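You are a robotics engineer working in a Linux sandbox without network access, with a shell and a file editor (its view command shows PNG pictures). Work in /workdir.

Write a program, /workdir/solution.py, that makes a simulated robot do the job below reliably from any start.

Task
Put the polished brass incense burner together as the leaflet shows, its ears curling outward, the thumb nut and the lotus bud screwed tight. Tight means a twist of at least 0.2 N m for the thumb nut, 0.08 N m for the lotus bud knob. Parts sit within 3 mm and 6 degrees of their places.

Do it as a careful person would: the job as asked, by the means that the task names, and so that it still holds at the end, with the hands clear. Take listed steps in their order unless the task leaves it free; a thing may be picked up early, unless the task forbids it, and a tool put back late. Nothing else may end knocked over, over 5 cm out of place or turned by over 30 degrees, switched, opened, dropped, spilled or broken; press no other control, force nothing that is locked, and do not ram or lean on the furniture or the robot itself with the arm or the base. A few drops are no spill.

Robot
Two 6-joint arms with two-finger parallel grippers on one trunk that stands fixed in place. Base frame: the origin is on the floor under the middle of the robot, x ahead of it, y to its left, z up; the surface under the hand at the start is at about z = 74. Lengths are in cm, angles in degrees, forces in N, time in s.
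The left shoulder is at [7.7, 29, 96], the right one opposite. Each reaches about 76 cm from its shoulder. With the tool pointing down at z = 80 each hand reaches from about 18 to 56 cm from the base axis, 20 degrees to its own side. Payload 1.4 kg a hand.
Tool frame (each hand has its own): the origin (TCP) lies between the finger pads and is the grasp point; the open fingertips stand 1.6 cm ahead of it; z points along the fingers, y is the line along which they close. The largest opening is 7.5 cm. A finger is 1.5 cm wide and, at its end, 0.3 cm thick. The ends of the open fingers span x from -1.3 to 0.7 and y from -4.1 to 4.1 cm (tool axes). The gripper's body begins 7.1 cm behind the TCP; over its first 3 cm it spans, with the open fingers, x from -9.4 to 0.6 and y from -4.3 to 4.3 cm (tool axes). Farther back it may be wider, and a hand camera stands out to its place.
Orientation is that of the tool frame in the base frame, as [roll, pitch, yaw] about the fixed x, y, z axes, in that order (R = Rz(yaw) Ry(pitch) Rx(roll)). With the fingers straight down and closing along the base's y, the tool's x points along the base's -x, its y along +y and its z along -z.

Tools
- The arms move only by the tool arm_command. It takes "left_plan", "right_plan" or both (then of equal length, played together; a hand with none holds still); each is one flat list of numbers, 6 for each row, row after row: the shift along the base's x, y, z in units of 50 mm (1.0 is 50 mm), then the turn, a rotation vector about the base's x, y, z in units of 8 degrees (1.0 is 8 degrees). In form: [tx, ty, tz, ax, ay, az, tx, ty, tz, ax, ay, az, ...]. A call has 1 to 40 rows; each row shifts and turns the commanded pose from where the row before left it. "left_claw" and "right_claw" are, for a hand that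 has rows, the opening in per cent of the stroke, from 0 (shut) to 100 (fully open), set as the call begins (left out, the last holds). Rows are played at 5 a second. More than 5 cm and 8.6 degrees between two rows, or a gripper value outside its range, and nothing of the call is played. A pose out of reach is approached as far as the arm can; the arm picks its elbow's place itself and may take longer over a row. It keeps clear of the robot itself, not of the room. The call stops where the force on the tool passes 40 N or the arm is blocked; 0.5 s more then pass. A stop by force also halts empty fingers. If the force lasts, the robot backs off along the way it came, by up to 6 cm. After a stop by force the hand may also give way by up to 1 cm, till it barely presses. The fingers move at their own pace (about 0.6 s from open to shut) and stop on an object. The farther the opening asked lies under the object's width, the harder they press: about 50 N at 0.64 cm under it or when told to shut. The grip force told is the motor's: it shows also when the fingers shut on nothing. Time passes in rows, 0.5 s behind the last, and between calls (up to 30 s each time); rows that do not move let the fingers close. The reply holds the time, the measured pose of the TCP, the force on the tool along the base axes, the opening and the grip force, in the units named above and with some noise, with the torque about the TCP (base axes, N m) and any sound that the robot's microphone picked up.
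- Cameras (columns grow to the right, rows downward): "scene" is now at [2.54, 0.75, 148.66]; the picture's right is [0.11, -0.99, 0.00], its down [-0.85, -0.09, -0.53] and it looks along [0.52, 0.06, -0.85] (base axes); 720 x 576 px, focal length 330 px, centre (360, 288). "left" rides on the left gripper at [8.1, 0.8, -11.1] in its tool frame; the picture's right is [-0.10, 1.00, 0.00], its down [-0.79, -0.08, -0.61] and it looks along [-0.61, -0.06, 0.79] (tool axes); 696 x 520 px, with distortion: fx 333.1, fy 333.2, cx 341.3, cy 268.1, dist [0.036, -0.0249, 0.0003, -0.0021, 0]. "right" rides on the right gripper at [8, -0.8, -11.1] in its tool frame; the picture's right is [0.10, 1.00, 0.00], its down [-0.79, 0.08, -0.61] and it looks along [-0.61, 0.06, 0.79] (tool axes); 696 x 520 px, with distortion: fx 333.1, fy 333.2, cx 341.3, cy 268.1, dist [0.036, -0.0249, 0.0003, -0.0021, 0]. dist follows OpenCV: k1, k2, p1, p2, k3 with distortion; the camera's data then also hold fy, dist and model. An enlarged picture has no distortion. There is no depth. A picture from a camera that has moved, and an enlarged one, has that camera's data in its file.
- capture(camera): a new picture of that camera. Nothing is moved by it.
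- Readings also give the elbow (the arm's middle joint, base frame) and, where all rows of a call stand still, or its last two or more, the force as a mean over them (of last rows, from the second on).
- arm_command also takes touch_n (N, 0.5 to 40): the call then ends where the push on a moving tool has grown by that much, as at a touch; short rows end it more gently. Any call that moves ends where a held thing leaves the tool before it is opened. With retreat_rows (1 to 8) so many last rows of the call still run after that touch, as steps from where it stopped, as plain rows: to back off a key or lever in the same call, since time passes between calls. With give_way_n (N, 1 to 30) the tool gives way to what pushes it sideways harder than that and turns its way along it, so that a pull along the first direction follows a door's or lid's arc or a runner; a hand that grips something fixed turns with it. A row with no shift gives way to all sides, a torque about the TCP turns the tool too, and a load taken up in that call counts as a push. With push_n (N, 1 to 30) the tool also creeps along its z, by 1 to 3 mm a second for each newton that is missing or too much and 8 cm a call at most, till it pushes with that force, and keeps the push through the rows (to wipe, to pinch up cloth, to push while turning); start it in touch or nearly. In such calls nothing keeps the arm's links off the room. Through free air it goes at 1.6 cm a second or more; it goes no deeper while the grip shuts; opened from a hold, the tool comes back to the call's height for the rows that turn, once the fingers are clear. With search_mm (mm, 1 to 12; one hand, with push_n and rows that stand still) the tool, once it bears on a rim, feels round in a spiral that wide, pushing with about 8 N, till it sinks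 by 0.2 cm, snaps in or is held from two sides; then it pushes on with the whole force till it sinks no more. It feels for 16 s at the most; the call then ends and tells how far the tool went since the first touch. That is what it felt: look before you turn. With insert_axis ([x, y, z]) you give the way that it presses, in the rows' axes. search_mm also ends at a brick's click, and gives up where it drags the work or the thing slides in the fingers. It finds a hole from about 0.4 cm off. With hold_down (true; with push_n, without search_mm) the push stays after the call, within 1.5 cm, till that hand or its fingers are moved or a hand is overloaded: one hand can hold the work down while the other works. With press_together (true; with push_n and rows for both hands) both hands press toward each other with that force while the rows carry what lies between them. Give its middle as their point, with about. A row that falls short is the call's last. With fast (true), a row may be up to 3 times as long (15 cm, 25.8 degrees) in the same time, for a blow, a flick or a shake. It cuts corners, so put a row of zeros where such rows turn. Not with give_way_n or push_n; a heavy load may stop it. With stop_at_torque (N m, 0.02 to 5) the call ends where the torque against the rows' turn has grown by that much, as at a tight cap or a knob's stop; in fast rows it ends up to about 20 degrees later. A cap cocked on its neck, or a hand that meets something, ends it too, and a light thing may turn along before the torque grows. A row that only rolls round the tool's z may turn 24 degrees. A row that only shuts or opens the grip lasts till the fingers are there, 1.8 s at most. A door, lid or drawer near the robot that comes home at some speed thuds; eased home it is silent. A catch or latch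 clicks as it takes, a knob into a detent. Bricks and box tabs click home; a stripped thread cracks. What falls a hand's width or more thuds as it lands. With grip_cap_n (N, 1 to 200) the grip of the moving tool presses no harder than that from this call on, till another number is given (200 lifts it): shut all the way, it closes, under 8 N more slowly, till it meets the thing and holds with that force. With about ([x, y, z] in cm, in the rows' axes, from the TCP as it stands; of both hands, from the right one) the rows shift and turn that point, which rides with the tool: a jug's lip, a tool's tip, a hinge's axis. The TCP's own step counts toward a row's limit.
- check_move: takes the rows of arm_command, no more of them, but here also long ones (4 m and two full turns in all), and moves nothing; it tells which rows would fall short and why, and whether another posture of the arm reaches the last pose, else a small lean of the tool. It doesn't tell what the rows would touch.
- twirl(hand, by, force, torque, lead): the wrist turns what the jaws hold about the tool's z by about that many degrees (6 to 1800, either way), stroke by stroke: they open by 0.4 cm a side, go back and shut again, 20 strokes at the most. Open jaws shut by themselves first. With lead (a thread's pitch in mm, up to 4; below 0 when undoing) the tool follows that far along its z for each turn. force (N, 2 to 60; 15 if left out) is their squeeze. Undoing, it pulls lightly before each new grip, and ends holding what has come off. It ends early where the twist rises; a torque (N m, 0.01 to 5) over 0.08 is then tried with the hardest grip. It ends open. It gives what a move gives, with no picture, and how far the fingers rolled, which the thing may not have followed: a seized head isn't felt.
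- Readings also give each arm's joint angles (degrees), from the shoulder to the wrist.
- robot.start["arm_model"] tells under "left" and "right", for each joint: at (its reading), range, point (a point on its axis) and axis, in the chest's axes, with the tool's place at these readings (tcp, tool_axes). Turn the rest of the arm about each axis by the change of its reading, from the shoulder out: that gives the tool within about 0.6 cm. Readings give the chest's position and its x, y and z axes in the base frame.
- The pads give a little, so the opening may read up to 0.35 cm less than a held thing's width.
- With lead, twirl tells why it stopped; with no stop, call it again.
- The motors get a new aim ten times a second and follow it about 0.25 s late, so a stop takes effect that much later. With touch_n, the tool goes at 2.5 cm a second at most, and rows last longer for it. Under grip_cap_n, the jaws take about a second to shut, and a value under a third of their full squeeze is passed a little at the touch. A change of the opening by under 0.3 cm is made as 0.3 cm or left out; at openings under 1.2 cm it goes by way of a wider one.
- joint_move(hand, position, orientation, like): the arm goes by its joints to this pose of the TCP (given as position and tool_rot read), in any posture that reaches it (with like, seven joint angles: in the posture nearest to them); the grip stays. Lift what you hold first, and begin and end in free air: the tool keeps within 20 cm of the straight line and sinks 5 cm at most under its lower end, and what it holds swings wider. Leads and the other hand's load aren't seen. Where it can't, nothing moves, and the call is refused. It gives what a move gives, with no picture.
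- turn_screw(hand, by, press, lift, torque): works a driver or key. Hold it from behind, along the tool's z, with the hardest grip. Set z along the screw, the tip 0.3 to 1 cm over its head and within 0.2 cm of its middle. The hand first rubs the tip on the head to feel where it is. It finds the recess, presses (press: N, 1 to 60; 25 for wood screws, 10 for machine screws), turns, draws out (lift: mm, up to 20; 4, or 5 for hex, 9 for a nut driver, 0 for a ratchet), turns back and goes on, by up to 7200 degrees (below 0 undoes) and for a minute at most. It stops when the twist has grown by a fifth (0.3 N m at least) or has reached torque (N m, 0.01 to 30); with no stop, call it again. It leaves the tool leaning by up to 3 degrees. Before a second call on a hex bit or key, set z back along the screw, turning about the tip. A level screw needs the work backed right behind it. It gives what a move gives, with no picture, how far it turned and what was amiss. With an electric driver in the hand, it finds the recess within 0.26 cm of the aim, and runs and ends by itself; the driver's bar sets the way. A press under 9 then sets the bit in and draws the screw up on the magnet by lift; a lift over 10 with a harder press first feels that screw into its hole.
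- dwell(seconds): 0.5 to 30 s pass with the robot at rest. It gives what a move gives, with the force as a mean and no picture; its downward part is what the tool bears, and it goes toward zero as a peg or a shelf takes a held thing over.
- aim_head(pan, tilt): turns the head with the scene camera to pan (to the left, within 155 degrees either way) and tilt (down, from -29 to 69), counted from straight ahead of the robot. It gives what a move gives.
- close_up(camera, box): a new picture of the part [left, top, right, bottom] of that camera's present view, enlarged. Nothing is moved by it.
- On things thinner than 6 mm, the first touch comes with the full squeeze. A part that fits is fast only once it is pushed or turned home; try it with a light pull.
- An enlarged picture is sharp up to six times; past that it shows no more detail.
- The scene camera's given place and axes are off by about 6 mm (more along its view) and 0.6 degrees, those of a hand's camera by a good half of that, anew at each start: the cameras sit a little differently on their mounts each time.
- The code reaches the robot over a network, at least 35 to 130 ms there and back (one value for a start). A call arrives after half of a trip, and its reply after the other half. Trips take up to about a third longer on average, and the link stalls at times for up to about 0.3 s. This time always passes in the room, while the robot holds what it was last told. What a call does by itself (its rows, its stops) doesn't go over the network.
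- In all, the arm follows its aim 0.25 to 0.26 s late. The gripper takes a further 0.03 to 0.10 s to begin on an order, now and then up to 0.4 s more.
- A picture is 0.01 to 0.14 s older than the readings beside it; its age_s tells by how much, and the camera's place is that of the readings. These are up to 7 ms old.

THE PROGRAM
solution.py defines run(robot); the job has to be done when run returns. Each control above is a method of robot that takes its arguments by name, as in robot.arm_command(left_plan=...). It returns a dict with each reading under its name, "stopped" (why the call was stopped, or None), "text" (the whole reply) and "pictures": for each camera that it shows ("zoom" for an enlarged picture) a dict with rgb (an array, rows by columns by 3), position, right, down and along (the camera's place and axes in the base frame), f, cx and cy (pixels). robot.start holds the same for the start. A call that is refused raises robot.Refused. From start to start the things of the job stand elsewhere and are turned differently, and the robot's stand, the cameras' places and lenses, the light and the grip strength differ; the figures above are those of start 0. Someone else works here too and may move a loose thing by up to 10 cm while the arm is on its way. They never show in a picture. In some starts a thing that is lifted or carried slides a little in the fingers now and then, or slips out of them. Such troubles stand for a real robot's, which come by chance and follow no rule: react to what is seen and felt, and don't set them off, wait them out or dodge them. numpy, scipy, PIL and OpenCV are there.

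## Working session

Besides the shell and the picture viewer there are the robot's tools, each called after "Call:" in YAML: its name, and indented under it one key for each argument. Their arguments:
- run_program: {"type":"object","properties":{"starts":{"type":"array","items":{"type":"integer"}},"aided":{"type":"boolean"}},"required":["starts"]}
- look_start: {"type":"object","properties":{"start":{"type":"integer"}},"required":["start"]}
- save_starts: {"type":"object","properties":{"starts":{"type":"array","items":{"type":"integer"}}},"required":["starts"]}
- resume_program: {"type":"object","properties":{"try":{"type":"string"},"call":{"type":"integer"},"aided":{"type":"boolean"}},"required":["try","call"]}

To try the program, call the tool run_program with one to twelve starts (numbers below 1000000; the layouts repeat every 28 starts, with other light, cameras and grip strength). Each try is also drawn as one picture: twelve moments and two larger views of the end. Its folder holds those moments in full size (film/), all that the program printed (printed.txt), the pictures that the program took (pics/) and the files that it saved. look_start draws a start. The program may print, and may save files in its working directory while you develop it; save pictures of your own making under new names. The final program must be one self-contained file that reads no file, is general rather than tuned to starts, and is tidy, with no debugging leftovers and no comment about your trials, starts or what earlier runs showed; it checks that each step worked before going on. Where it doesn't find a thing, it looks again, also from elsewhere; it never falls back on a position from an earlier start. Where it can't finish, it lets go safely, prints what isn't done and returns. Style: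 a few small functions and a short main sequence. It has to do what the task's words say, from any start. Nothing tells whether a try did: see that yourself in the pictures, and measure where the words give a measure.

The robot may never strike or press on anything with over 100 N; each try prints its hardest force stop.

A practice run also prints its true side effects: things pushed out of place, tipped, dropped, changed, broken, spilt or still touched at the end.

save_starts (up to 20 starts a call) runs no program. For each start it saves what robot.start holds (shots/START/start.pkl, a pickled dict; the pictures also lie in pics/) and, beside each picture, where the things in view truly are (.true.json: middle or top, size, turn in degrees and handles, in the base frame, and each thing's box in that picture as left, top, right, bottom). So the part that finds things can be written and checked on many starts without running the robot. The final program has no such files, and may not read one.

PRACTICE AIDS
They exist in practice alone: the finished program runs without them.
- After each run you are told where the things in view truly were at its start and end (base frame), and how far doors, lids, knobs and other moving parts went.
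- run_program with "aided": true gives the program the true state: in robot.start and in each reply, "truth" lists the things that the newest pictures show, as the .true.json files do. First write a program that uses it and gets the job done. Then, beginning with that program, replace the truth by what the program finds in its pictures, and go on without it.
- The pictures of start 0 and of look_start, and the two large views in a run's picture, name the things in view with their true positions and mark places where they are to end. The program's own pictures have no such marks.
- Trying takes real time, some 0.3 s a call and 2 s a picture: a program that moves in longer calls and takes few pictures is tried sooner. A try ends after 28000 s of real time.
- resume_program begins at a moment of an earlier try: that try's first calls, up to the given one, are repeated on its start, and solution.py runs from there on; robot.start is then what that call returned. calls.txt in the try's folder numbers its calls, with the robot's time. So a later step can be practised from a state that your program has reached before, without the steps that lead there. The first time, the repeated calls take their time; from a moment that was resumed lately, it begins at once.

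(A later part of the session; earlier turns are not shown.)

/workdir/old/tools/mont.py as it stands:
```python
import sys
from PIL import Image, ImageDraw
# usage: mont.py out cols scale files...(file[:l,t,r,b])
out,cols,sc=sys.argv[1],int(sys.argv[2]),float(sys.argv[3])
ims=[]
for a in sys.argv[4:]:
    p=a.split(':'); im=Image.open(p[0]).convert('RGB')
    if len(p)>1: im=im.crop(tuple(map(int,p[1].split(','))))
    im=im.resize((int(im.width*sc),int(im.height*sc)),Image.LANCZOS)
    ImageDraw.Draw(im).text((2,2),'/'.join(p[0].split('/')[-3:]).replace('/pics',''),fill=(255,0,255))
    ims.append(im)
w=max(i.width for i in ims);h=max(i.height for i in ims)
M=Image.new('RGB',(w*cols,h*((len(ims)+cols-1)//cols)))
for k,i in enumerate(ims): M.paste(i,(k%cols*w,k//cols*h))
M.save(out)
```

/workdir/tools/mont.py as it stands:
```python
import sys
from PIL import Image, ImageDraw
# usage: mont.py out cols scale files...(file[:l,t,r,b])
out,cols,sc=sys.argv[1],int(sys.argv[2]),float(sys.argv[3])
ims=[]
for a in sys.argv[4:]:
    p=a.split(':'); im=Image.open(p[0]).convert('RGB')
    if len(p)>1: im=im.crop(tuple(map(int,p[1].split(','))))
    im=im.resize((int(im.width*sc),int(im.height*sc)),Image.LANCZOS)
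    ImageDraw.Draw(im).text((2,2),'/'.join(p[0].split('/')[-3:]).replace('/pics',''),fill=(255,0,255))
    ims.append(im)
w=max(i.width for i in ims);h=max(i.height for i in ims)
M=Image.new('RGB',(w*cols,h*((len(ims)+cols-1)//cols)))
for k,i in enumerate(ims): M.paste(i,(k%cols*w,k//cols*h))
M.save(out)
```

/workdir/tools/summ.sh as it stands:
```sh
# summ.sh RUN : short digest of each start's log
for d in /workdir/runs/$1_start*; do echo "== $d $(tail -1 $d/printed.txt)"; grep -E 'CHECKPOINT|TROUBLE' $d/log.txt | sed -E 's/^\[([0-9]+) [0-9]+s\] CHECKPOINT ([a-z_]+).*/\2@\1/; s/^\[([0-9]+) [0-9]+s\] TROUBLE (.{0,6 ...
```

Call:
run_program:
  starts: [0,1,4,5,6,7,8,9]

```text
start 0: the program ran to its end; ended at 572 s after 127 calls; force stops 0; side effects: none; picture: runs/028_start0/film.png
truly, at the start (base frame, cm): brass plinth middle [52.0, 9.6, 79.0], turned -109.0 degrees; burner stem middle [35.3, 36.2, 76.4], turned -44.0 degrees; burner bowl middle [54.5, 43.6, 78.1], turned -156.0 degrees; burner ear middle [57.2, -10.1, 78.3], turned 90.0 degrees; burner ear middle [57.2, -19.9, 78.3], turned -90.0 degrees; pierced burner lid middle [42.3, -10.9, 77.6], turned -60.0 degrees; thumb nut middle [50.5, -22.5, 76.3], turned -90.0 degrees; lotus bud knob middle [59.1, -32.1, 75.4], turned 91.0 degrees; long red lacquer board middle [49.3, 33.6, 74.4], turned -86.0 degrees; square red lacquer board middle [51.0, -15.0, 75.3], turned -90.0 degrees
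truly, at the end (base frame, cm): brass plinth middle [26.7, -3.6, 79.0], turned -60.0 degrees; burner stem middle [37.8, 20.7, 76.4], turned -154.0 degrees; burner bowl middle [54.5, 43.6, 78.1], turned -156.0 degrees; burner ear middle [57.2, -10.1, 78.3], turned 90.0 degrees; burner ear middle [57.2, -19.9, 78.3], turned -90.0 degrees; pierced burner lid middle [42.3, -10.9, 77.6], turned -60.0 degrees; thumb nut middle [50.5, -22.5, 76.3], turned -90.0 degrees; lotus bud knob middle [59.1, -32.1, 75.4], turned 91.0 degrees; long red lacquer board middle [49.4, 33.6, 74.4], turned -86.0 degrees; square red lacquer board middle [51.0, -15.0, 75.3], turned -90.0 degrees
Trying again: the left arm was stopped in row 4 (left hand): the held thing left the tool; the commanded pose is now the measured one.
Trying again: the stem is not where it was.
Trying again: the stem is not where it was.
Trying again: the stem is not where it was.
Trying again: the stem is not where it was.
Trying again: the stem is not where it was.
Trying again: the stem is not where it was.
Not in place: stem, bowl, thumb nut, first ear, second ear, lid, lotus bud.

start 1: the program ran to its end; ended at 1686 s after 503 calls; force stops 0; side effects: none; picture: runs/028_start1/film.png
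truly, at the start (base frame, cm): brass plinth middle [53.5, 15.9, 79.0], turned -62.0 degrees; burner stem middle [37.9, 34.5, 76.8], turned 35.0 degrees; burner bowl middle [53.7, 47.5, 78.1], turned 81.0 degrees; burner ear middle [57.2, -5.1, 78.3], turned 90.0 degrees; burner ear middle [57.2, -14.9, 78.3], turned -90.0 degrees; pierced burner lid middle [45.1, -4.5, 77.6], turned 76.0 degrees; thumb nut middle [50.5, -17.5, 76.3], turned -90.0 degrees; lotus bud knob middle [42.0, -13.9, 76.1], turned -122.0 degrees; long red lacquer board middle [49.2, 38.0, 74.4], turned -93.0 degrees; square red lacquer board middle [51.0, -10.0, 75.3], turned -90.0 degrees; incense burner leaflet middle [76.4, 8.2, 87.3], turned -91.0 degrees
truly, at the end (base frame, cm): brass plinth middle [29.2, -1.9, 79.0], turned -62.0 degrees; burner stem middle [29.2, -1.8, 78.2], turned -62.0 degrees; burner bowl middle [29.2, -1.9, 83.5], turned 116.0 degrees; burner ear middle [25.6, 5.4, 86.6], turned 116.0 degrees; burner ear middle [32.8, -9.2, 86.6], turned -64.0 degrees; pierced burner lid middle [29.3, -1.9, 88.9], turned -21.0 degrees; thumb nut middle [29.2, -1.9, 84.1], turned -98.0 degrees; lotus bud knob middle [29.3, -1.9, 92.9], turned -30.0 degrees; long red lacquer board middle [49.2, 38.0, 74.4], turned -93.0 degrees
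Trying again: the right arm is held up on its way.
The incense burner is put together.

start 4: the program ran to its end; ended at 530 s after 152 calls; force stops 0; side effects: none; picture: runs/028_start4/film.png
truly, at the start (base frame, cm): brass plinth middle [51.9, 15.0, 79.0], turned -76.0 degrees; burner stem middle [41.4, 39.0, 76.8], turned -12.0 degrees; burner bowl middle [56.0, 37.3, 78.1], turned -91.0 degrees; burner ear middle [58.1, -5.4, 78.3], turned 86.0 degrees; burner ear middle [57.4, -15.2, 78.3], turned -94.0 degrees; pierced burner lid middle [45.5, -7.6, 77.6], turned -159.0 degrees; thumb nut middle [51.1, -18.2, 76.3], turned 178.0 degrees; lotus bud knob middle [42.4, -19.2, 76.1], turned -33.0 degrees; long red lacquer board middle [52.0, 37.4, 74.4], turned -91.0 degrees; square red lacquer board middle [51.6, -9.8, 75.3], turned -94.0 degrees; incense burner leaflet middle [75.5, 17.6, 87.3], turned -90.0 degrees
truly, at the end (base frame, cm): brass plinth middle [27.9, -4.6, 79.0], turned -63.0 degrees; burner stem middle [28.0, -4.5, 78.2], turned -62.0 degrees; burner bowl middle [23.4, -14.5, 77.7], turned 73.0 degrees; burner ear middle [58.1, -5.4, 78.3], turned 86.0 degrees; burner ear middle [57.4, -15.2, 78.3], turned -94.0 degrees; pierced burner lid middle [45.5, -7.6, 77.6], turned -159.0 degrees; thumb nut middle [51.1, -18.2, 76.3], turned 178.0 degrees; lotus bud knob middle [42.4, -19.2, 76.1], turned -33.0 degrees; long red lacquer board middle [52.0, 37.4, 74.4], turned -91.0 degrees
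Trying again: the left arm was stopped in row 5 (left hand): the held thing left the tool; the commanded pose is now the measured one.
Trying again: the bowl is not where it was.
Trying again: the bowl is not where it was.
Trying again: the bowl is not where it was.
Trying again: the bowl is not where it was.
Trying again: the bowl is not where it was.
Trying again: the bowl is not where it was.
Not in place: bowl, thumb nut, first ear, second ear, lid, lotus bud.

start 5: the program ran to its end; ended at 1909 s after 529 calls; force stops 0; side effects: none; picture: runs/028_start5/film.png
truly, at the start (base frame, cm): brass plinth middle [52.0, 7.9, 79.0], turned -77.0 degrees; burner stem middle [36.8, 36.2, 76.0], turned 172.0 degrees; burner bowl middle [56.2, 30.2, 78.1], turned -93.0 degrees; burner ear middle [57.3, -10.7, 78.3], turned 87.0 degrees; burner ear middle [56.8, -20.6, 78.3], turned -93.0 degrees; pierced burner lid middle [42.6, -9.1, 77.6], turned -126.0 degrees; thumb nut middle [52.9, -20.1, 76.3], turned 123.0 degrees; lotus bud knob middle [45.0, -20.5, 76.1], turned 33.0 degrees; long red lacquer board middle [52.2, 30.5, 74.4], turned -93.0 degrees; square red lacquer board middle [50.8, -15.3, 75.3], turned -93.0 degrees
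truly, at the end (base frame, cm): brass plinth middle [27.9, -2.8, 79.0], turned -63.0 degrees; burner stem middle [27.9, -2.8, 78.2], turned 117.0 degrees; burner bowl middle [27.9, -2.8, 83.5], turned -64.0 degrees; burner ear middle [24.4, 4.5, 86.6], turned 116.0 degrees; burner ear middle [31.4, -10.2, 86.6], turned -64.0 degrees; pierced burner lid middle [40.2, 0.3, 76.9], turned -170.0 degrees; thumb nut middle [27.9, -2.8, 84.1], turned -141.0 degrees; lotus bud knob middle [40.2, 0.3, 81.4], turned -104.0 degrees; long red lacquer board middle [52.2, 30.5, 74.4], turned -93.0 degrees
Trying again: the lotus bud is not seen where it should be.
Trying again: the lotus bud is not where it was.
Trying again: the lotus bud is not in sight.
Trying again: the lotus bud is not in sight.
Trying again: the lotus bud is not in sight.
Trying again: the lotus bud is not in sight.
Trying again: the lotus bud is not in sight.
Not in place: lotus bud.

start 6: the program ran to its end; ended at 1873 s after 550 calls; force stops 0; side effects: none; picture: runs/028_start6/film.png
truly, at the start (base frame, cm): brass plinth middle [51.2, 2.9, 79.0], turned -80.0 degrees; burner stem middle [42.1, 22.7, 76.8], turned -162.0 degrees; burner bowl middle [61.4, 28.6, 78.1], turned 1.0 degrees; burner ear middle [57.2, -20.1, 78.3], turned 90.0 degrees; burner ear middle [57.2, -29.9, 78.3], turned -90.0 degrees; pierced burner lid middle [43.0, -22.7, 77.6], turned -87.0 degrees; thumb nut middle [50.5, -32.5, 76.3], turned -90.0 degrees; lotus bud knob middle [46.0, -35.0, 76.1], turned 168.0 degrees; long red lacquer board middle [52.2, 23.7, 74.4], turned -88.0 degrees; square red lacquer board middle [51.0, -25.0, 75.3], turned -90.0 degrees
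truly, at the end (base frame, cm): brass plinth middle [27.6, -4.4, 79.0], turned -63.0 degrees; burner stem middle [27.6, -4.4, 78.2], turned 116.0 degrees; burner bowl middle [27.6, -4.4, 83.5], turned -67.0 degrees; burner ear middle [24.3, 3.1, 86.6], turned 113.0 degrees; burner ear middle [30.8, -11.9, 86.6], turned -67.0 degrees; pierced burner lid middle [27.7, -4.5, 88.9], turned -111.0 degrees; thumb nut middle [27.6, -4.4, 84.1], turned 30.0 degrees; lotus bud knob middle [27.7, -4.5, 92.9], turned -37.0 degrees; square red lacquer board middle [50.9, -25.0, 75.3], turned -90.0 degrees; long red lacquer board middle [52.2, 23.7, 74.4], turned -88.0 degrees
Trying again: the left arm was stopped in row 19 (left hand): the held thing left the tool; the commanded pose is now the measured one.
Trying again: the lotus bud is not seen where it should be.
The incense burner is put together.

start 7: the program ran to its end; ended at 1919 s after 528 calls; force stops 0; side effects: none; picture: runs/028_start7/film.png
truly, at the start (base frame, cm): brass plinth middle [51.9, 15.0, 79.0], turned -78.0 degrees; burner stem middle [43.4, 41.5, 76.8], turned 32.0 degrees; burner ear middle [59.4, -6.0, 78.3], turned 89.0 degrees; burner ear middle [59.3, -15.8, 78.3], turned -91.0 degrees; pierced burner lid middle [49.2, -6.8, 77.6], turned -91.0 degrees; thumb nut middle [54.0, -17.6, 76.3], turned -47.0 degrees; lotus bud knob middle [47.9, -16.2, 76.1], turned -125.0 degrees; long red lacquer board middle [51.7, 37.8, 74.4], turned -88.0 degrees
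truly, at the end (base frame, cm): brass plinth middle [27.3, -5.4, 79.0], turned -64.0 degrees; burner stem middle [27.3, -5.3, 78.2], turned -64.0 degrees; burner bowl middle [27.3, -5.4, 83.5], turned 115.0 degrees; burner ear middle [23.8, 2.0, 86.6], turned 115.0 degrees; burner ear middle [30.8, -12.8, 86.6], turned -65.0 degrees; pierced burner lid middle [36.9, 3.6, 76.8], turned 177.0 degrees; thumb nut middle [27.3, -5.4, 84.1], turned -56.0 degrees; lotus bud knob middle [36.9, 3.6, 81.4], turned -33.0 degrees; long red lacquer board middle [51.7, 37.8, 74.4], turned -88.0 degrees
Trying again: the bowl is not where it was.
Trying again: the thumb nut is not in the fingers.
Trying again: the lotus bud is not seen where it should be.
Trying again: the lotus bud is not where it was.
Trying again: the lotus bud is not in sight.
Trying again: the lotus bud is not in sight.
Trying again: the lotus bud is not in sight.
Trying again: the lotus bud is not in sight.
Trying again: the lotus bud is not in sight.
Not in place: lotus bud.

start 8: the program ran to its end; ended at 1888 s after 560 calls; force stops 0; side effects: none; picture: runs/028_start8/film.png
truly, at the start (base frame, cm): brass plinth middle [52.5, 2.8, 79.0], turned -111.0 degrees; burner stem middle [40.5, 32.6, 76.8], turned -5.0 degrees; burner bowl middle [54.2, 34.3, 78.1], turned 9.0 degrees; burner ear middle [57.4, -14.7, 78.3], turned 92.0 degrees; burner ear middle [57.7, -24.6, 78.3], turned -88.0 degrees; pierced burner lid middle [41.7, -14.7, 77.6], turned 151.0 degrees; thumb nut middle [45.5, -28.3, 76.3], turned -33.0 degrees; lotus bud knob middle [51.7, -20.7, 76.2], turned 86.0 degrees; long red lacquer board middle [49.3, 26.7, 74.4], turned -81.0 degrees; square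 red lacquer board middle [51.3, -19.8, 75.3], turned -88.0 degrees
truly, at the end (base frame, cm): brass plinth middle [27.0, -3.3, 79.0], turned -62.0 degrees; burner stem middle [27.1, -3.3, 78.2], turned -63.0 degrees; burner bowl middle [27.0, -3.3, 83.5], turned -63.0 degrees; burner ear middle [23.3, 4.0, 86.6], turned 117.0 degrees; burner ear middle [30.7, -10.6, 86.6], turned -63.0 degrees; pierced burner lid middle [27.1, -3.3, 88.9], turned 145.0 degrees; thumb nut middle [27.0, -3.3, 84.1], turned 2.0 degrees; lotus bud knob middle [27.1, -3.3, 92.9], turned -85.0 degrees; long red lacquer board middle [49.3, 26.7, 74.4], turned -81.0 degrees; square red lacquer board middle [51.3, -19.8, 75.3], turned -88.0 degrees
Trying again: the left arm was stopped in row 9 (left hand): the held thing left the tool; the commanded pose is now the measured one.
Trying again: the left arm is held up on its way.
Trying again: the lotus bud is not where it was.
The incense burner is put together.

start 9: the program ran to its end; ended at 1752 s after 530 calls; force stops 0; side effects: none; picture: runs/028_start9/film.png
truly, at the start (base frame, cm): brass plinth middle [53.6, 8.9, 79.0], turned -93.0 degrees; burner stem middle [41.7, 32.5, 76.8], turned -135.0 degrees; burner bowl middle [59.0, 26.7, 78.1], turned -87.0 degrees; burner ear middle [57.2, -10.1, 78.3], turned 90.0 degrees; burner ear middle [57.2, -19.9, 78.3], turned -90.0 degrees; pierced burner lid middle [42.2, -11.5, 77.6], turned -34.0 degrees; thumb nut middle [50.8, -21.1, 76.3], turned 180.0 degrees; lotus bud knob middle [53.4, -13.8, 76.1], turned -7.0 degrees; long red lacquer board middle [52.0, 32.5, 74.4], turned -90.0 degrees; square red lacquer board middle [51.0, -15.0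, 75.3], turned -90.0 degrees
truly, at the end (base frame, cm): brass plinth middle [26.9, -4.2, 79.0], turned -62.0 degrees; burner stem middle [26.9, -4.2, 78.2], turned 119.0 degrees; burner bowl middle [26.8, -4.2, 83.5], turned -63.0 degrees; burner ear middle [23.0, 3.0, 86.6], turned 118.0 degrees; burner ear middle [30.6, -11.4, 86.6], turned -63.0 degrees; pierced burner lid middle [42.2, -11.5, 77.6], turned -34.0 degrees; thumb nut middle [26.9, -4.2, 84.1], turned 174.0 degrees; lotus bud knob middle [53.4, -14.1, 76.2], turned -97.0 degrees; long red lacquer board middle [52.0, 32.5, 74.4], turned -90.0 degrees
Trying again: the plinth doesn't get to where the hands reach over it.
Trying again: the bowl doesn't go in.
Trying again: the left arm is held up on its way.
Trying again: the left arm is held up on its way.
Trying again: the second ear is not where it was.
Trying again: the second ear is not where it was.
Trying again: the second ear is not where it was.
Trying again: the second ear is not where it was.
Trying again: the second ear is not where it was.
Not in place: second ear, lid, lotus bud.
```

```bash
cd /workdir; sh tools/summ.sh 028; grep -v '^      \.' runs/028_start0/log.txt | tail -32 | cut -c1-230
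```

```text
== /workdir/runs/028_start0 Not in place: stem, bowl, thumb nut, first ear, second ear, lid, lotus bud.
survey@7 plinth@27 <<38 the left arm was stopped in row 4 (left hand): the held thin>> <<63 the stem is not where it was>> <<78 the stem is not where it was>> <<90 the stem is not where it was>> <<100 the stem is not where it was>> <<114 the stem is not where it was>> <<124 the stem is not where it was>> 
== /workdir/runs/028_start1 The incense burner is put together.
survey@7 plinth@26 stem@59 bowl@93 thumb_nut@231 first_ear@261 second_ear@290 lid@318 <<328 the right arm is held up on its way>> lotus_bud@499 
== /workdir/runs/028_start4 Not in place: bowl, thumb nut, first ear, second ear, lid, lotus bud.
survey@7 plinth@26 stem@60 <<76 the left arm was stopped in row 5 (left hand): the held thin>> <<87 the bowl is not where it was>> <<101 the bowl is not where it was>> <<113 the bowl is not where it was>> <<125 the bowl is not where it was>> <<139 the bowl is not where it was>> <<149 the bowl is not where it was>> 
== /workdir/runs/028_start5 Not in place: lotus bud.
survey@7 plinth@46 stem@80 bowl@114 thumb_nut@298 first_ear@327 second_ear@357 lid@384 <<487 the lotus bud is not seen where it should be>> <<495 the lotus bud is not where it was>> <<503 the lotus bud is not in sight>> <<511 the lotus bud is not in sight>> <<517 the lotus bud is not in sight>> <<523 the lotus bud is not in sight>> <<529 the lotus bud is not in sight>> 
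== /workdir/runs/028_start6 The incense burner is put together.
survey@7 plinth@26 stem@60 <<69 the left arm was stopped in row 19 (left hand): the held thi>> bowl@110 thumb_nut@250 first_ear@282 second_ear@313 lid@341 <<390 the lotus bud is not seen where it should be>> lotus_bud@546 
== /workdir/runs/028_start7 Not in place: lotus bud.
survey@7 plinth@26 stem@61 <<65 the bowl is not where it was>> bowl@112 <<229 the thumb nut is not in the fingers>> thumb_nut@268 first_ear@296 second_ear@328 lid@356 <<486 the lotus bud is not seen where it should be>> <<494 the lotus bud is not where it was>> <<502 the lotus bud is not in sight>> <<510 the lotus bud is not in sight>> <<516 the lotus bud is not in sight>> <<522 the lotus bud is not in sight>> <<528 the lotus bud is not in sight>> 
== /workdir/runs/028_start8 The incense burner is put together.
survey@7 plinth@27 <<35 the left arm was stopped in row 9 (left hand): the held thin>> stem@76 bowl@107 thumb_nut@245 <<275 the left arm is held up on its way>> first_ear@283 second_ear@331 lid@359 <<363 the lotus bud is not where it was>> lotus_bud@555 
== /workdir/runs/028_start9 Not in place: second ear, lid, lotus bud.
survey@7 <<65 the plinth doesn't get to where the hands reach over it>> plinth@71 stem@103 <<202 the bowl doesn't go in>> bowl@245 thumb_nut@411 first_ear@440 <<469 the left arm is held up on its way>> <<473 the left arm is held up on its way>> <<485 the second ear is not where it was>> <<495 the second ear is not where it was>> <<505 the second ear is not where it was>> <<517 the second ear is not where it was>> <<527 the second ear is not where it was>> 
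[54 331s] grip stem 4.15 50.2 [-0.11 -0.01 -0.03  0.04  0.23 -0.05]
[55 335s] lift 4.15 [-0.32  0.14  0.03 -0.29 -0.   -0.2 ]
[57 342s]    sink 1.79 [ 0.11 -0.06  1.81 -0.17 -0.39  0.06] 4.12
[58 345s]    sink 0.61 [ 0.06  0.06  0.82  0.1  -0.22  0.05] 4.12
[59 349s]    sink -0.38 [ 0.23 -0.06  0.6  -0.15 -0.67  0.04] 4.12
[63 356s] look stem 0.26 jump [-2.33  0.94  0.31 -1.97 -2.78 -0.99] part [36.24 19.94 76.92] [ 0.76 -0.63  0.14] 
[63 356s] TROUBLE the stem is not where it was
[73 375s] burner [-0.    0.04  0.    0.    0.    0.08]
[73 391s] survey 63 [('stem', [38.0, 19.0, 77.0, np.float64(0.06)]), ('bowl', [55.0, 42.0, 78.0, np.float64(1.0)]), ('thumb ', [51.0, -24.0, 76.0, np.float64(1.0)]), ('first ', [58.0, -21.0, 78.0, np.float64(1.0)]), ('second', [58
[73 452s] plan stem [-1.0, -1.0, -1.0, 1.2] right 1 [ 47  57  64  25 -48 -88] [ 38  68  46  69 -43  84] [36. 10. 74.] [0. 0. 1.]
[78 476s] look stem 0.48 jump [-1.    0.43  0.19 -1.09 -0.81 -0.41] part [38.34 19.06 77.23] [ 0.68 -0.73  0.07] 
[78 476s] TROUBLE the stem is not where it was
[87 490s] burner [-0.02  0.    0.    0.    0.   -0.01]
[87 507s] survey 63 [('stem', [38.0, 19.0, 77.0, np.float64(0.06)]), ('bowl', [55.0, 42.0, 78.0, np.float64(1.0)]), ('thumb ', [51.0, -24.0, 76.0, np.float64(1.0)]), ('first ', [58.0, -21.0, 78.0, np.float64(1.0)]), ('second', [58
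[87 583s] plan stem [-1.0, -1.0, -1.0, 1.2] right 1 [ 47  58  64  25 -48 -88] [ 38  68  46  69 -43  84] [36. 10. 74.] [0. 0. 1.]
[90 605s] look stem 0.48 jump [-1.12  0.5   0.13 -0.93 -1.51  0.01] part [38.34 19.07 77.22] [ 0.68 -0.73  0.06] 
[90 605s] TROUBLE the stem is not where it was
[97 616s] burner [-0.  0.  0.  0.  0.  0.]
[97 626s] survey 63 [('stem', [38.0, 19.0, 77.0, np.float64(0.06)]), ('bowl', [55.0, 42.0, 78.0, np.float64(1.0)]), ('thumb ', [51.0, -24.0, 76.0, np.float64(1.0)]), ('first ', [58.0, -21.0, 78.0, np.float64(1.0)]), ('second', [58
[97 669s] plan stem [-1.0, -1.0, -1.0, 1.2] right 1 [ 47  58  62  28 -49 -88] [ 38  68  46  69 -43  84] [36. 10. 74.] [0. 0. 1.]
[100 687s] look stem 0.47 jump [-1.1   0.52  0.18 -1.35 -1.07 -0.14] part [38.35 19.09 77.23] [ 0.69 -0.72  0.07] 
[100 687s] TROUBLE the stem is not where it was
[109 700s] burner [0.01 0.   0.   0.   0.   0.01]
[109 705s] survey 63 [('stem', [38.0, 19.0, 77.0, np.float64(0.06)]), ('bowl', [55.0, 42.0, 78.0, np.float64(1.0)]), ('thumb ', [51.0, -24.0, 76.0, np.float64(1.0)]), ('first ', [58.0, -21.0, 78.0, np.float64(1.0)]), ('second', [5
[109 734s] plan stem [-1.0, -1.0, -1.0, 1.2] right 1 [ 47  57  64  25 -48 -88] [ 38  68  46  69 -43  84] [36. 10. 74.] [0. 0. 1.]
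[114 757s] look stem 0.46 jump [-1.01  0.5   0.14 -0.86 -0.62  0.11] part [38.34 19.07 77.23] [ 0.68 -0.73  0.07] 
[114 757s] TROUBLE the stem is not where it was
[121 767s] burner [-0.   -0.    0.    0.    0.   -0.01]
[121 774s] survey 63 [('stem', [38.0, 19.0, 77.0, np.float64(0.06)]), ('bowl', [55.0, 42.0, 78.0, np.float64(1.0)]), ('thumb ', [51.0, -24.0, 76.0, np.float64(1.0)]), ('first ', [58.0, -21.0, 78.0, np.float64(1.0)]), ('second', [5
[121 810s] plan stem [-1.0, -1.0, -1.0, 1.2] right 1 [ 47  57  64  24 -49 -88] [ 38  68  46  69 -43  84] [36. 10. 74.] [0. 0. 1.]
[124 828s] look stem 0.47 jump [-1.05  0.46  0.12 -0.71 -0.89 -0.46] part [38.35 19.08 77.22] [ 0.68 -0.73  0.06] 
[124 828s] TROUBLE the stem is not where it was
```

```bash
cd /workdir; grep -v '^      \.' runs/028_start0/log.txt | sed -n '8,26p' | cut -c1-200; ls runs/028_start0/*.jpg runs/028_start4/*.jpg | xargs -n1 basename | tr '\n' ' '; python3 tools/mont.py v/a.png 3 0.7 $(ls runs/028_start0/d*look_stem.jpg | sed -n '1,9p')
```

```text
[12 59s] look plinth 0.74 jump [ 0.02 -0.03 -0.04 -0.2   0.18 -0.13] part [52.93  8.4  79.02] [-0. -0.  1.] 
[15 65s] grip plinth 0.68 50.5 [ 0.03 -0.01  0.    0.04 -0.09 -0.1 ]
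[19 91s] drag [-0.42  0.93  0.19  2.82  1.08  0.48]
[27 112s] survey 64 [('plinth', [27.0, -4.0, 79.0, np.float64(1.0)]), ('stem', [36.0, 35.0, 77.0, np.float64(0.99)]), ('bowl', [55.0, 42.0, 78.0, np.float64(1.0)]), ('thumb ', [51.0, -24.0, 76.0, np.f
[27 112s] CHECKPOINT plinth call 27
[27 113s] plan stem [1.2, -1.0] left 0 [ 20  40  88  66  13 -24] [-43  48  73  68  24 -71] [27. -4. 76.] [0. 0. 1.]
[30 120s] look stem 0.92 jump [ 0.62 -1.18  0.27 -0.63 -4.51 -1.89] part [36.01 34.89 76.84] [-0.17 -0.03  0.99] 
[30 120s] plan stem [1.18] left 0 [ 17  26 105  47   2 -32] [-49  43  74  68   3 -81] [27. -4. 76.] [0. 0. 1.]
[32 124s] look stem 0.88 jump [-0.01 -0.08  0.27  0.07  1.29 -0.41] part [36.01 34.89 76.84] [-0.17 -0.03  0.99] 
[32 125s] plan stem [1.2] left 0 [ 19  30 102  51   5 -30] [-47  43  75  66   8 -79] [27. -4. 76.] [0. 0. 1.]
[34 129s] look stem 0.92 jump [-0.04 -0.02  0.01 -0.   -0.21  0.14] part [36.01 34.89 76.84] [-0.17 -0.03  0.99] 
[36 133s] grip stem 4.15 49.7 [ 0.05  0.07 -0.12 -0.07 -0.11  0.06]
[37 138s] lift 4.15 [ 0.11  0.09 -0.   -0.23  0.04  0.  ]
[38 140s] REPLY stopped in row 4 (left hand): the held thing left the tool; the commanded pose is now the measured one [('stopped in row 4 (left hand)', 'the held thing left the tool; the commanded po
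[38 140s] AGAIN the left arm was stopped in row 4 (left hand): the held thing left the tool; the commanded pose is now the measured one
[38 140s] TROUBLE the left arm was stopped in row 4 (left hand): the held thing left the tool; the commanded pose is now the measured one
[47 155s] burner [ 0.   -0.    0.    0.    0.   -0.01]
[47 163s] survey 65 [('stem', [39.0, 31.0, 77.0, np.float64(0.06)]), ('bowl', [55.0, 42.0, 78.0, np.float64(1.0)]), ('thumb ', [51.0, -24.0, 76.0, np.float64(1.0)]), ('first ', [58.0, -21.0, 78.0, np.
[47 225s] plan stem [-1.0, -1.0, -1.0, -1.0, 1.2, -1.0] left 2 [-5 50 73 71 -7 26] [-21  44  81  64  -4  16] [34. 21. 77.] [ 0.8 -0.6  0.2]
d001_survey.jpg d002_look_plinth.jpg d003_look_plinth.jpg d004_survey.jpg d005_look_stem.jpg d006_look_stem.jpg d007_look_stem.jpg d008_survey.jpg d009_look_stem.jpg d010_look_stem.jpg d011_look_stem.jpg d012_survey.jpg d013_look_stem.jpg d014_survey.jpg d015_look_stem.jpg d016_survey.jpg d017_look_stem.jpg d018_survey.jpg d019_look_stem.jpg d020_survey.jpg d021_look_stem.jpg d001_survey.jpg d002_look_plinth.jpg d003_look_plinth.jpg d004_survey.jpg d005_look_stem.jpg d006_look_stem.jpg d007_observe_stem.jpg d008_observe_stem.jpg d009_observe_stem.jpg d010_observe_stem.jpg d011_look_bowl.jpg d012_look_bowl.jpg d013_observe_bowl.jpg d014_survey.jpg d015_look_bowl.jpg d016_survey.jpg d017_look_bowl.jpg d018_survey.jpg d019_look_bowl.jpg d020_survey.jpg d021_look_bowl.jpg d022_survey.jpg d023_look_bowl.jpg d024_survey.jpg d025_look_bowl.jpg 
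```

View /workdir/v/a.png

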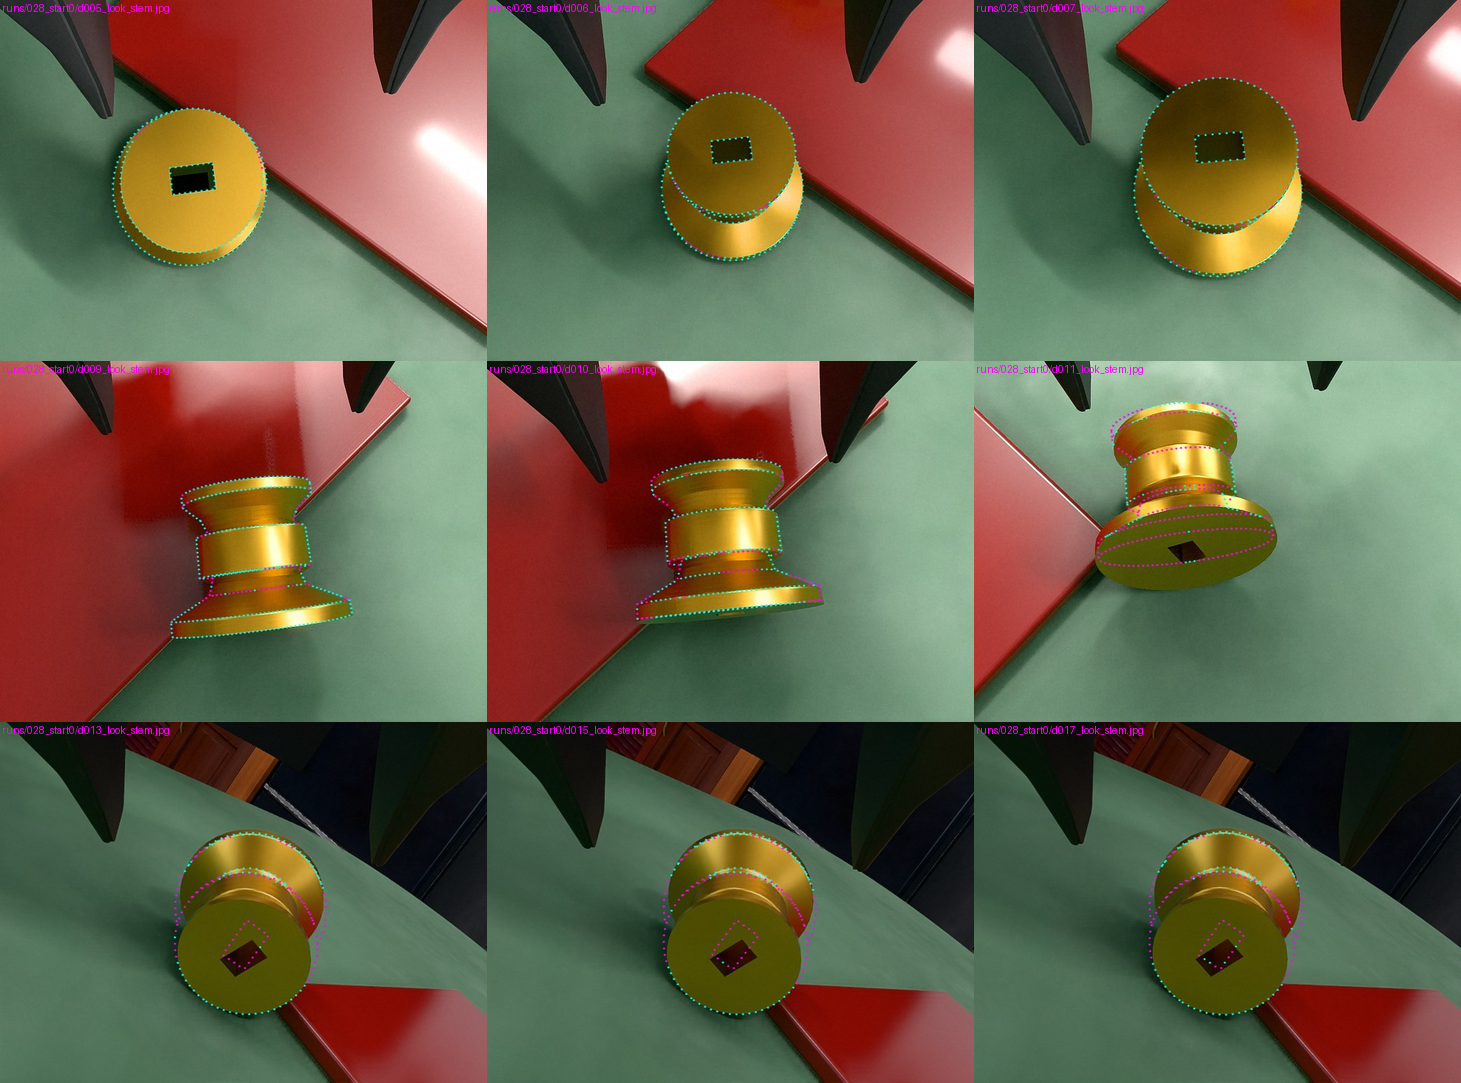

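```bash
cd /workdir; grep -v '^      \.' runs/028_start4/log.txt | grep -A16 'grip bowl' | cut -c1-220; python3 tools/mont.py v/a.png 2 0.55 runs/028_start4/d013* runs/028_start4/d014_survey.jpg runs/028_start4/d015_look_bowl.jpg runs/028_start4/d019_look_bowl.jpg 2>&1 | tail -1; python3 tools/mont.py v/a.png 2 0.55 runs/028_start4/d013*.jpg runs/028_start4/d014_survey.jpg runs/028_start4/d015_look_bowl.jpg runs/028_start4/d019_look_bowl.jpg
```

```text
[69 264s] grip bowl 0.45 54.2 [-0.12  0.09 -0.12  0.07  0.39  0.17]
[70 269s] lift 0.4 [ 0.06  0.77  0.78  0.33 -0.66  0.19]
[75 303s] observe [0.59 0.7 ] [0.35 0.88] jump [-1.    0.95  0.06 -1.46  0.44  0.64] slid [-0.28  1.07  0.97 -7.49 -5.34 -2.83]
[75 303s] AGAIN the bowl is not seen where it should be
[76 309s] REPLY stopped in row 5 (left hand): the held thing left the tool; the commanded pose is now the measured one [('stopped in row 5 (left hand)', 'the held thing left the tool; the commanded pose is now the measur
[76 309s] TROUBLE the left arm was stopped in row 5 (left hand): the held thing left the tool; the commanded pose is now the measured one
[84 323s] burner [-0.01  0.05  0.    0.    0.   -0.04]
[84 335s] survey 61 [('bowl', [26.0, -3.0, 89.0, np.float64(0.99)]), ('thumb ', [50.0, -18.0, 76.0, np.float64(1.0)]), ('first ', [56.0, -15.0, 78.0, np.float64(1.0)]), ('second', [57.0, -6.0, 78.0, np.float64(1.0)]), ('
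[84 338s] plan bowl [1.2, 1.2] right 0 [51 18 80 74  8  2] [44 17 95 56  0  3] [27. -4. 80.] [0. 0. 1.]
[87 349s] look bowl 0.16 jump [-0.3   4.93  1.22 -0.36  1.91 -3.13] part [25.55 -3.19 88.87] [-0.08  0.12  0.99] 
[87 349s] TROUBLE the bowl is not where it was
[97 365s] burner [-0.01  0.    0.    0.    0.    0.01]
[97 382s] survey 61 [('bowl', [26.0, -3.0, 89.0, np.float64(0.99)]), ('thumb ', [50.0, -18.0, 76.0, np.float64(1.0)]), ('first ', [56.0, -15.0, 78.0, np.float64(1.0)]), ('second', [57.0, -6.0, 78.0, np.float64(1.0)]), ('
[97 393s] plan bowl [1.2, 1.2] right 0 [51 18 80 73  7 -2] [44 17 95 56  0  3] [27. -4. 80.] [0. 0. 1.]
[101 411s] look bowl 0.19 jump [-0.85  4.75  0.78  1.24  1.11 -2.07] part [25.41 -3.31 88.71] [-0.08  0.11  0.99] 
[101 411s] TROUBLE the bowl is not where it was
[110 426s] burner [ 0.01 -0.    0.    0.    0.   -0.  ]
PIL.UnidentifiedImageError: cannot identify image file 'runs/028_start4/d013_observe_bowl.pkl'
```

View /workdir/v/a.png

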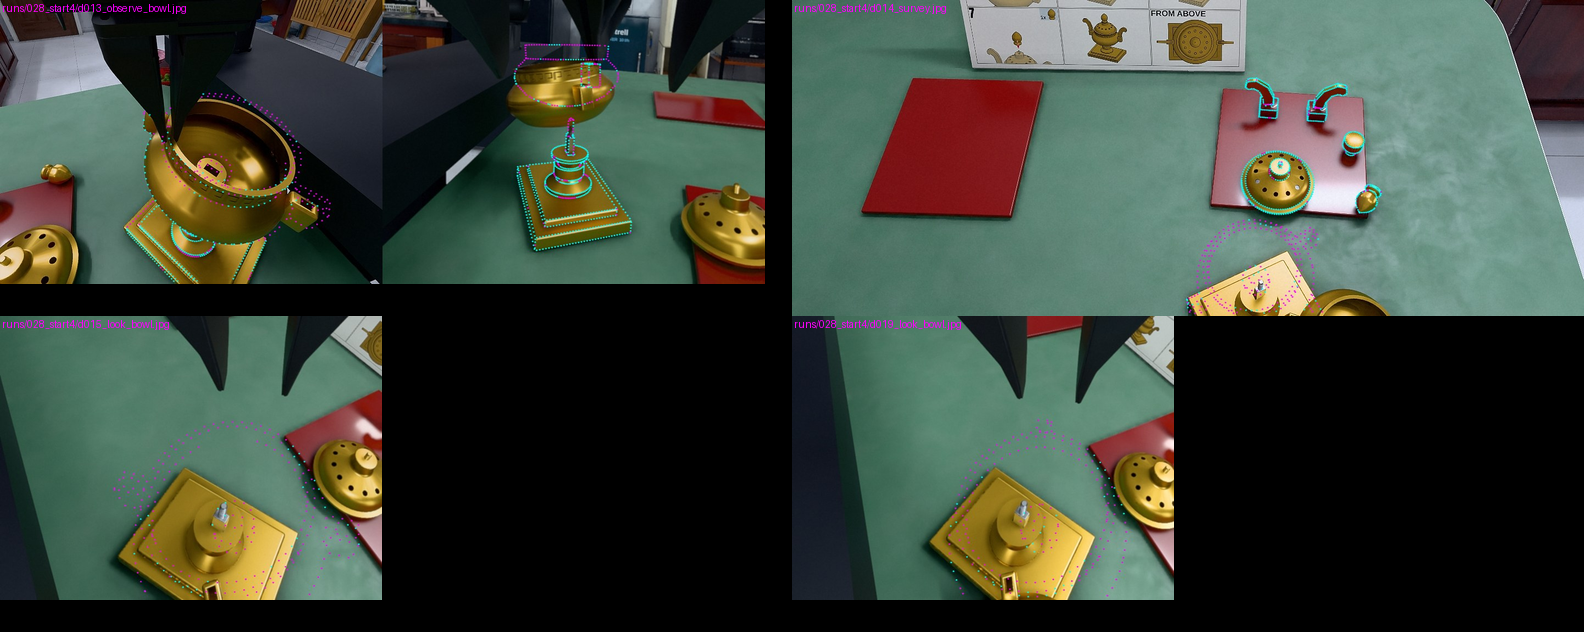

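```bash
cd /workdir; grep -v '^      \.' runs/028_start5/log.txt | sed -n '/CHECKPOINT lid/,$p' | grep -v survey | cut -c1-200 | head -70
```

```text
[384 1556s] CHECKPOINT lid call 384
[384 1563s] plan lotus bud [-1.0, -1.0, -1.0, 0.9] right 1 [  5  29 118  -3 -20 -21] [ -6  58  78  76 -34  42] [ 36. -20.  74.] [-0.1  0.1  1. ]
[388 1581s] look lotus bud 0.73 jump [-0.52 -1.19 -0.18  1.55 -1.56 -1.77] part [ 45.03 -21.01  75.69] [-0.85 -0.53 -0.  ] 
[388 1589s] plan lotus bud [-1.0, 0.7] right 1 [  6  30 118  -6 -21 -21] [-10  58  74  79 -26  39] [ 36. -25.  74.] [-0.1  0.1  1. ]
[391 1598s] look lotus bud 0.81 jump [-0.01 -0.01  0.28 -0.88  1.65 -0.26] part [ 45.03 -21.01  75.65] [-0.85 -0.53 -0.02] 
[393 1602s] grip lotus bud 2.52 56.0 [-0.14 -0.12 -0.01  0.09  0.17 -0.11]
[394 1606s] lift 2.52 [-0.01  0.1   0.03 -0.16  0.09  0.  ]
[396 1619s]    sink 1.72 [-0.05 -0.05  1.87  0.11  0.04 -0.18] 2.52
[397 1623s]    sink 0.67 [-0.1   0.13  1.28  0.71  0.81 -0.37] 2.52
[398 1627s]    sink 0.08 [-0.12  0.22  1.27  1.32  0.95 -0.89] 2.52
[402 1636s] look lotus bud 0.85 jump [-0.52  0.14 -0.85 -2.54 -0.88  0.44] part [ 35.93 -24.84  76.  ] [ 0.   -0.01  1.  ] 
[402 1638s] plan lotus bud [-1.0, 0.52] right 0 [ 4 35 95 53 -4 30] [ 57  20  75  88  -4 -94] [27. -3. 91.] [0. 0. 1.]
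[405 1646s] look lotus bud 0.74 jump [ 0.91  0.48  0.49  1.03  0.84 -0.13] part [ 35.9  -24.81  76.  ] [-0.01  0.    1.  ] 
[405 1647s] plan lotus bud [0.78] right 0 [  4  33 100  49  -2  30] [ 57  17  80  85  -3 -94] [27. -3. 91.] [0. 0. 1.]
[407 1651s] look lotus bud 0.76 jump [ 0.11 -0.07  0.11  0.6   1.13  0.11] part [ 35.9  -24.81  76.  ] [-0.01  0.    1.  ] 
[409 1656s] grip lotus bud 2.52 56.1 [ 0.07 -0.06  0.03 -0.01 -0.08 -0.07]
[410 1661s] lift 2.52 [-0.03 -0.15 -0.07  0.09 -0.03 -0.13]
[416 1694s] observe [0.84 0.71] [0.57 0.82] jump [-0.82  0.33  0.12  0.41 -1.77  2.49] slid [-0.1   0.02  0.16 -1.01 -3.32 -0.  ]
[419 1727s] observe [0.82 0.74] [0.68 0.85] jump [ 0.25 -0.38 -0.5   0.21  0.12  0.06] slid [ 0.17 -0.03 -0.13  1.43  2.98  0.51]
[422 1770s] observe [0.79 0.72] [0.73 0.81] jump [-0.22  0.35  0.07 -0.26  0.03  0.12] slid [-0.05 -0.    0.04 -0.35 -1.12  0.28]
[425 1801s] observe [0.82 0.73] [0.7  0.83] jump [-0.02 -0.19  0.42  0.33 -0.17 -0.18] slid [-0.01 -0.01  0.    0.54  0.41 -0.23]
[428 1834s] observe [0.79 0.58] [0.51 0.73] jump [-0.    0.02 -0.01  0.03 -0.08  0.46] slid [ 0.03  0.01 -0.24 -0.66 -3.37 -0.05]
[428 1834s]    miss [-0.02  0.04 -0.19] [-1.24 -2.94 -0.42]
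[431 1856s] observe [0.82 0.63] [0.67 0.75] jump [-0.03  0.08  0.04  0.06 -0.11  0.02] slid [-0.04 -0.01  0.23  0.26  2.47 -0.98]
[431 1856s]    miss [ 0.07 -0.05  0.24] [ 1.23  2.13 -0.98]
[434 1885s] observe [0.81 0.64] [0.65 0.75] jump [-0.06  0.01 -0.06 -0.09  0.13  0.11] slid [0.01 0.   0.   0.27 0.42 0.44]
[434 1885s]    miss [ 0.04 -0.06 -0.09] [0.05 0.5  0.41]
[437 1906s]    sink 0.48 [-0.04 -0.1   0.88  0.14 -0.31  0.11] 2.52
[438 1917s]    rub [ 0.19 -0.1   0.91  0.48 -0.53 -0.18]
[439 1922s]    sink 0.31 [ 0.22 -0.16  0.89  0.17 -0.81 -0.  ] 2.52
[441 1946s] observe [0.82 0.57] [0.66 0.68] jump [ 0.03 -0.05  0.08  0.17 -0.14  0.11] slid [ 0.38 -0.11 -0.01  2.4   9.49 -0.26]
[441 1946s]    seated [  0.63  -0.31   1.    -2.78 -10.24   0.45] 
[441 1946s] AGAIN the lotus bud doesn't go in
[442 1965s] lift 2.52 [-0.06  1.03 -1.4   0.97  0.29  0.11]
[445 1980s] observe [0.85 0.75] [0.78 0.82] jump [ 0.05 -0.04 -0.27 -0.86 -0.05 -0.3 ] slid [-0.31  0.13 -0.05 -3.98 -9.01  0.24]
[448 2010s] observe [0.85 0.72] [0.72 0.84] jump [ 0.28 -0.19 -0.24  0.61  0.37 -1.28] slid [ 0.   -0.01  0.06  0.85  0.69 -0.3 ]
[451 2041s] observe [0.82 0.76] [0.82 0.82] jump [-0.25  0.34  0.03 -0.01 -0.07  0.99] slid [-0.02 -0.02  0.02  0.52 -0.38 -1.03]
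[454 2070s] observe [0.84 0.61] [0.54 0.77] jump [-0.08 -0.17  0.43 -0.   -0.21  0.36] slid [-0.   -0.03 -0.19  0.49 -2.79  0.1 ]
[457 2096s] observe [0.8 0.6] [0.63 0.74] jump [-0.04  0.08  0.01  0.24  0.    0.1 ] slid [-0.04  0.03  0.19 -0.59  1.79 -0.33]
[457 2096s]    miss [-0.02 -0.08  0.27] [ 1.42  1.24 -0.25]
[459 2115s]    sink 0.47 [ 0.16 -0.05  0.93  0.12 -0.52 -0.23] 2.52
[460 2129s]    rub [ 0.14  0.02  0.93  0.38 -0.69 -0.22]
[461 2136s]    sink 0.33 [ 0.21  0.02  0.93  0.4  -0.83 -0.22] 2.52
[462 2152s]    rub [ 0.19  0.14  0.92  0.43 -0.96 -0.02]
[463 2159s]    sink 0.32 [ 0.16  0.16  0.91  0.75 -0.83  0.1 ] 2.52
[465 2169s] observe [0.81 0.64] [0.66 0.73] jump [ 0.07 -0.09  0.04  0.08 -0.01 -0.71] slid [-0.02 -0.04  0.    1.06 -0.62  0.39]
[465 2169s]    seated [ 0.23  0.12  0.94  2.06 -0.95 -0.96] 
[468 2196s]    stroke 0.94 190 [4.1, 1.9, 5.4] [0.17, -0.05, 0.08] 2.52 
[471 2207s]    pull 0.94 [1.09 1.58]
[471 2207s] AGAIN the lotus bud doesn't take the thread
[472 2211s] lift 2.52 [-0.06 -0.95  0.45 -0.5  -0.4   0.28]
[476 2237s] observe [0.66 0.6 ] [0.69 0.4 ] jump [ 0.14 -0.12 -0.21 -0.01  0.44 -0.04] slid [-0.14  0.07 -0.12 -2.22 -5.44  0.05]
[479 2272s] observe [0.64 0.48] [0.48 0.54] jump [-0.3   0.3  -1.47 -0.99 -2.55 -0.76] slid [ 0.06  0.03 -0.15 -1.81 -1.71 -0.15]
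[479 2272s] AGAIN the lotus bud is not seen where it should be
[480 2289s] lift 2.52 [-0.13 -1.01  0.58 -0.62 -0.66 -0.07]
[484 2315s] observe [0.59 0.58] [0.77 0.35] jump [-0.02  0.25 -0.22 -0.29  0.07 -0.71] slid [-0.07 -0.02  0.12  0.97  0.1   0.68]
[487 2351s] observe [0.65 0.44] [0.51 0.53] jump [-0.27  0.08 -1.68  1.11 -1.74 -0.87] slid [ 0.57 -0.03  0.24  0.35 18.26  0.63]
[487 2351s] AGAIN the lotus bud is not seen where it should be
[487 2351s] TROUBLE the lotus bud is not seen where it should be
[488 2365s] lift 2.52 [-0.03 -0.67  0.2  -0.56 -0.56 -0.03]
[491 2384s]    sink 4.37 [-0.68  0.64  5.07  1.47  1.28  0.74] 2.52
[495 2393s] look lotus bud 0.37 jump [ 0.22 -0.21 -1.88  0.31 -0.35  0.12] part [40.41  0.74 76.01] [0.02 0.07 1.  ] 
[495 2393s] TROUBLE the lotus bud is not where it was
[503 2411s] burner [-0.07 -0.02  0.    0.    0.   -1.46]
[503 2413s] TROUBLE the lotus bud is not in sight
[511 2433s] burner [-0.16 -0.02  0.    0.    0.    0.04]
[511 2435s] TROUBLE the lotus bud is not in sight
[517 2449s] burner [ 0.01  0.01  0.    0.    0.   -0.03]
[517 2451s] TROUBLE the lotus bud is not in sight
[523 2468s] burner [-0.08 -0.05  0.    0.    0.    0.07]
```

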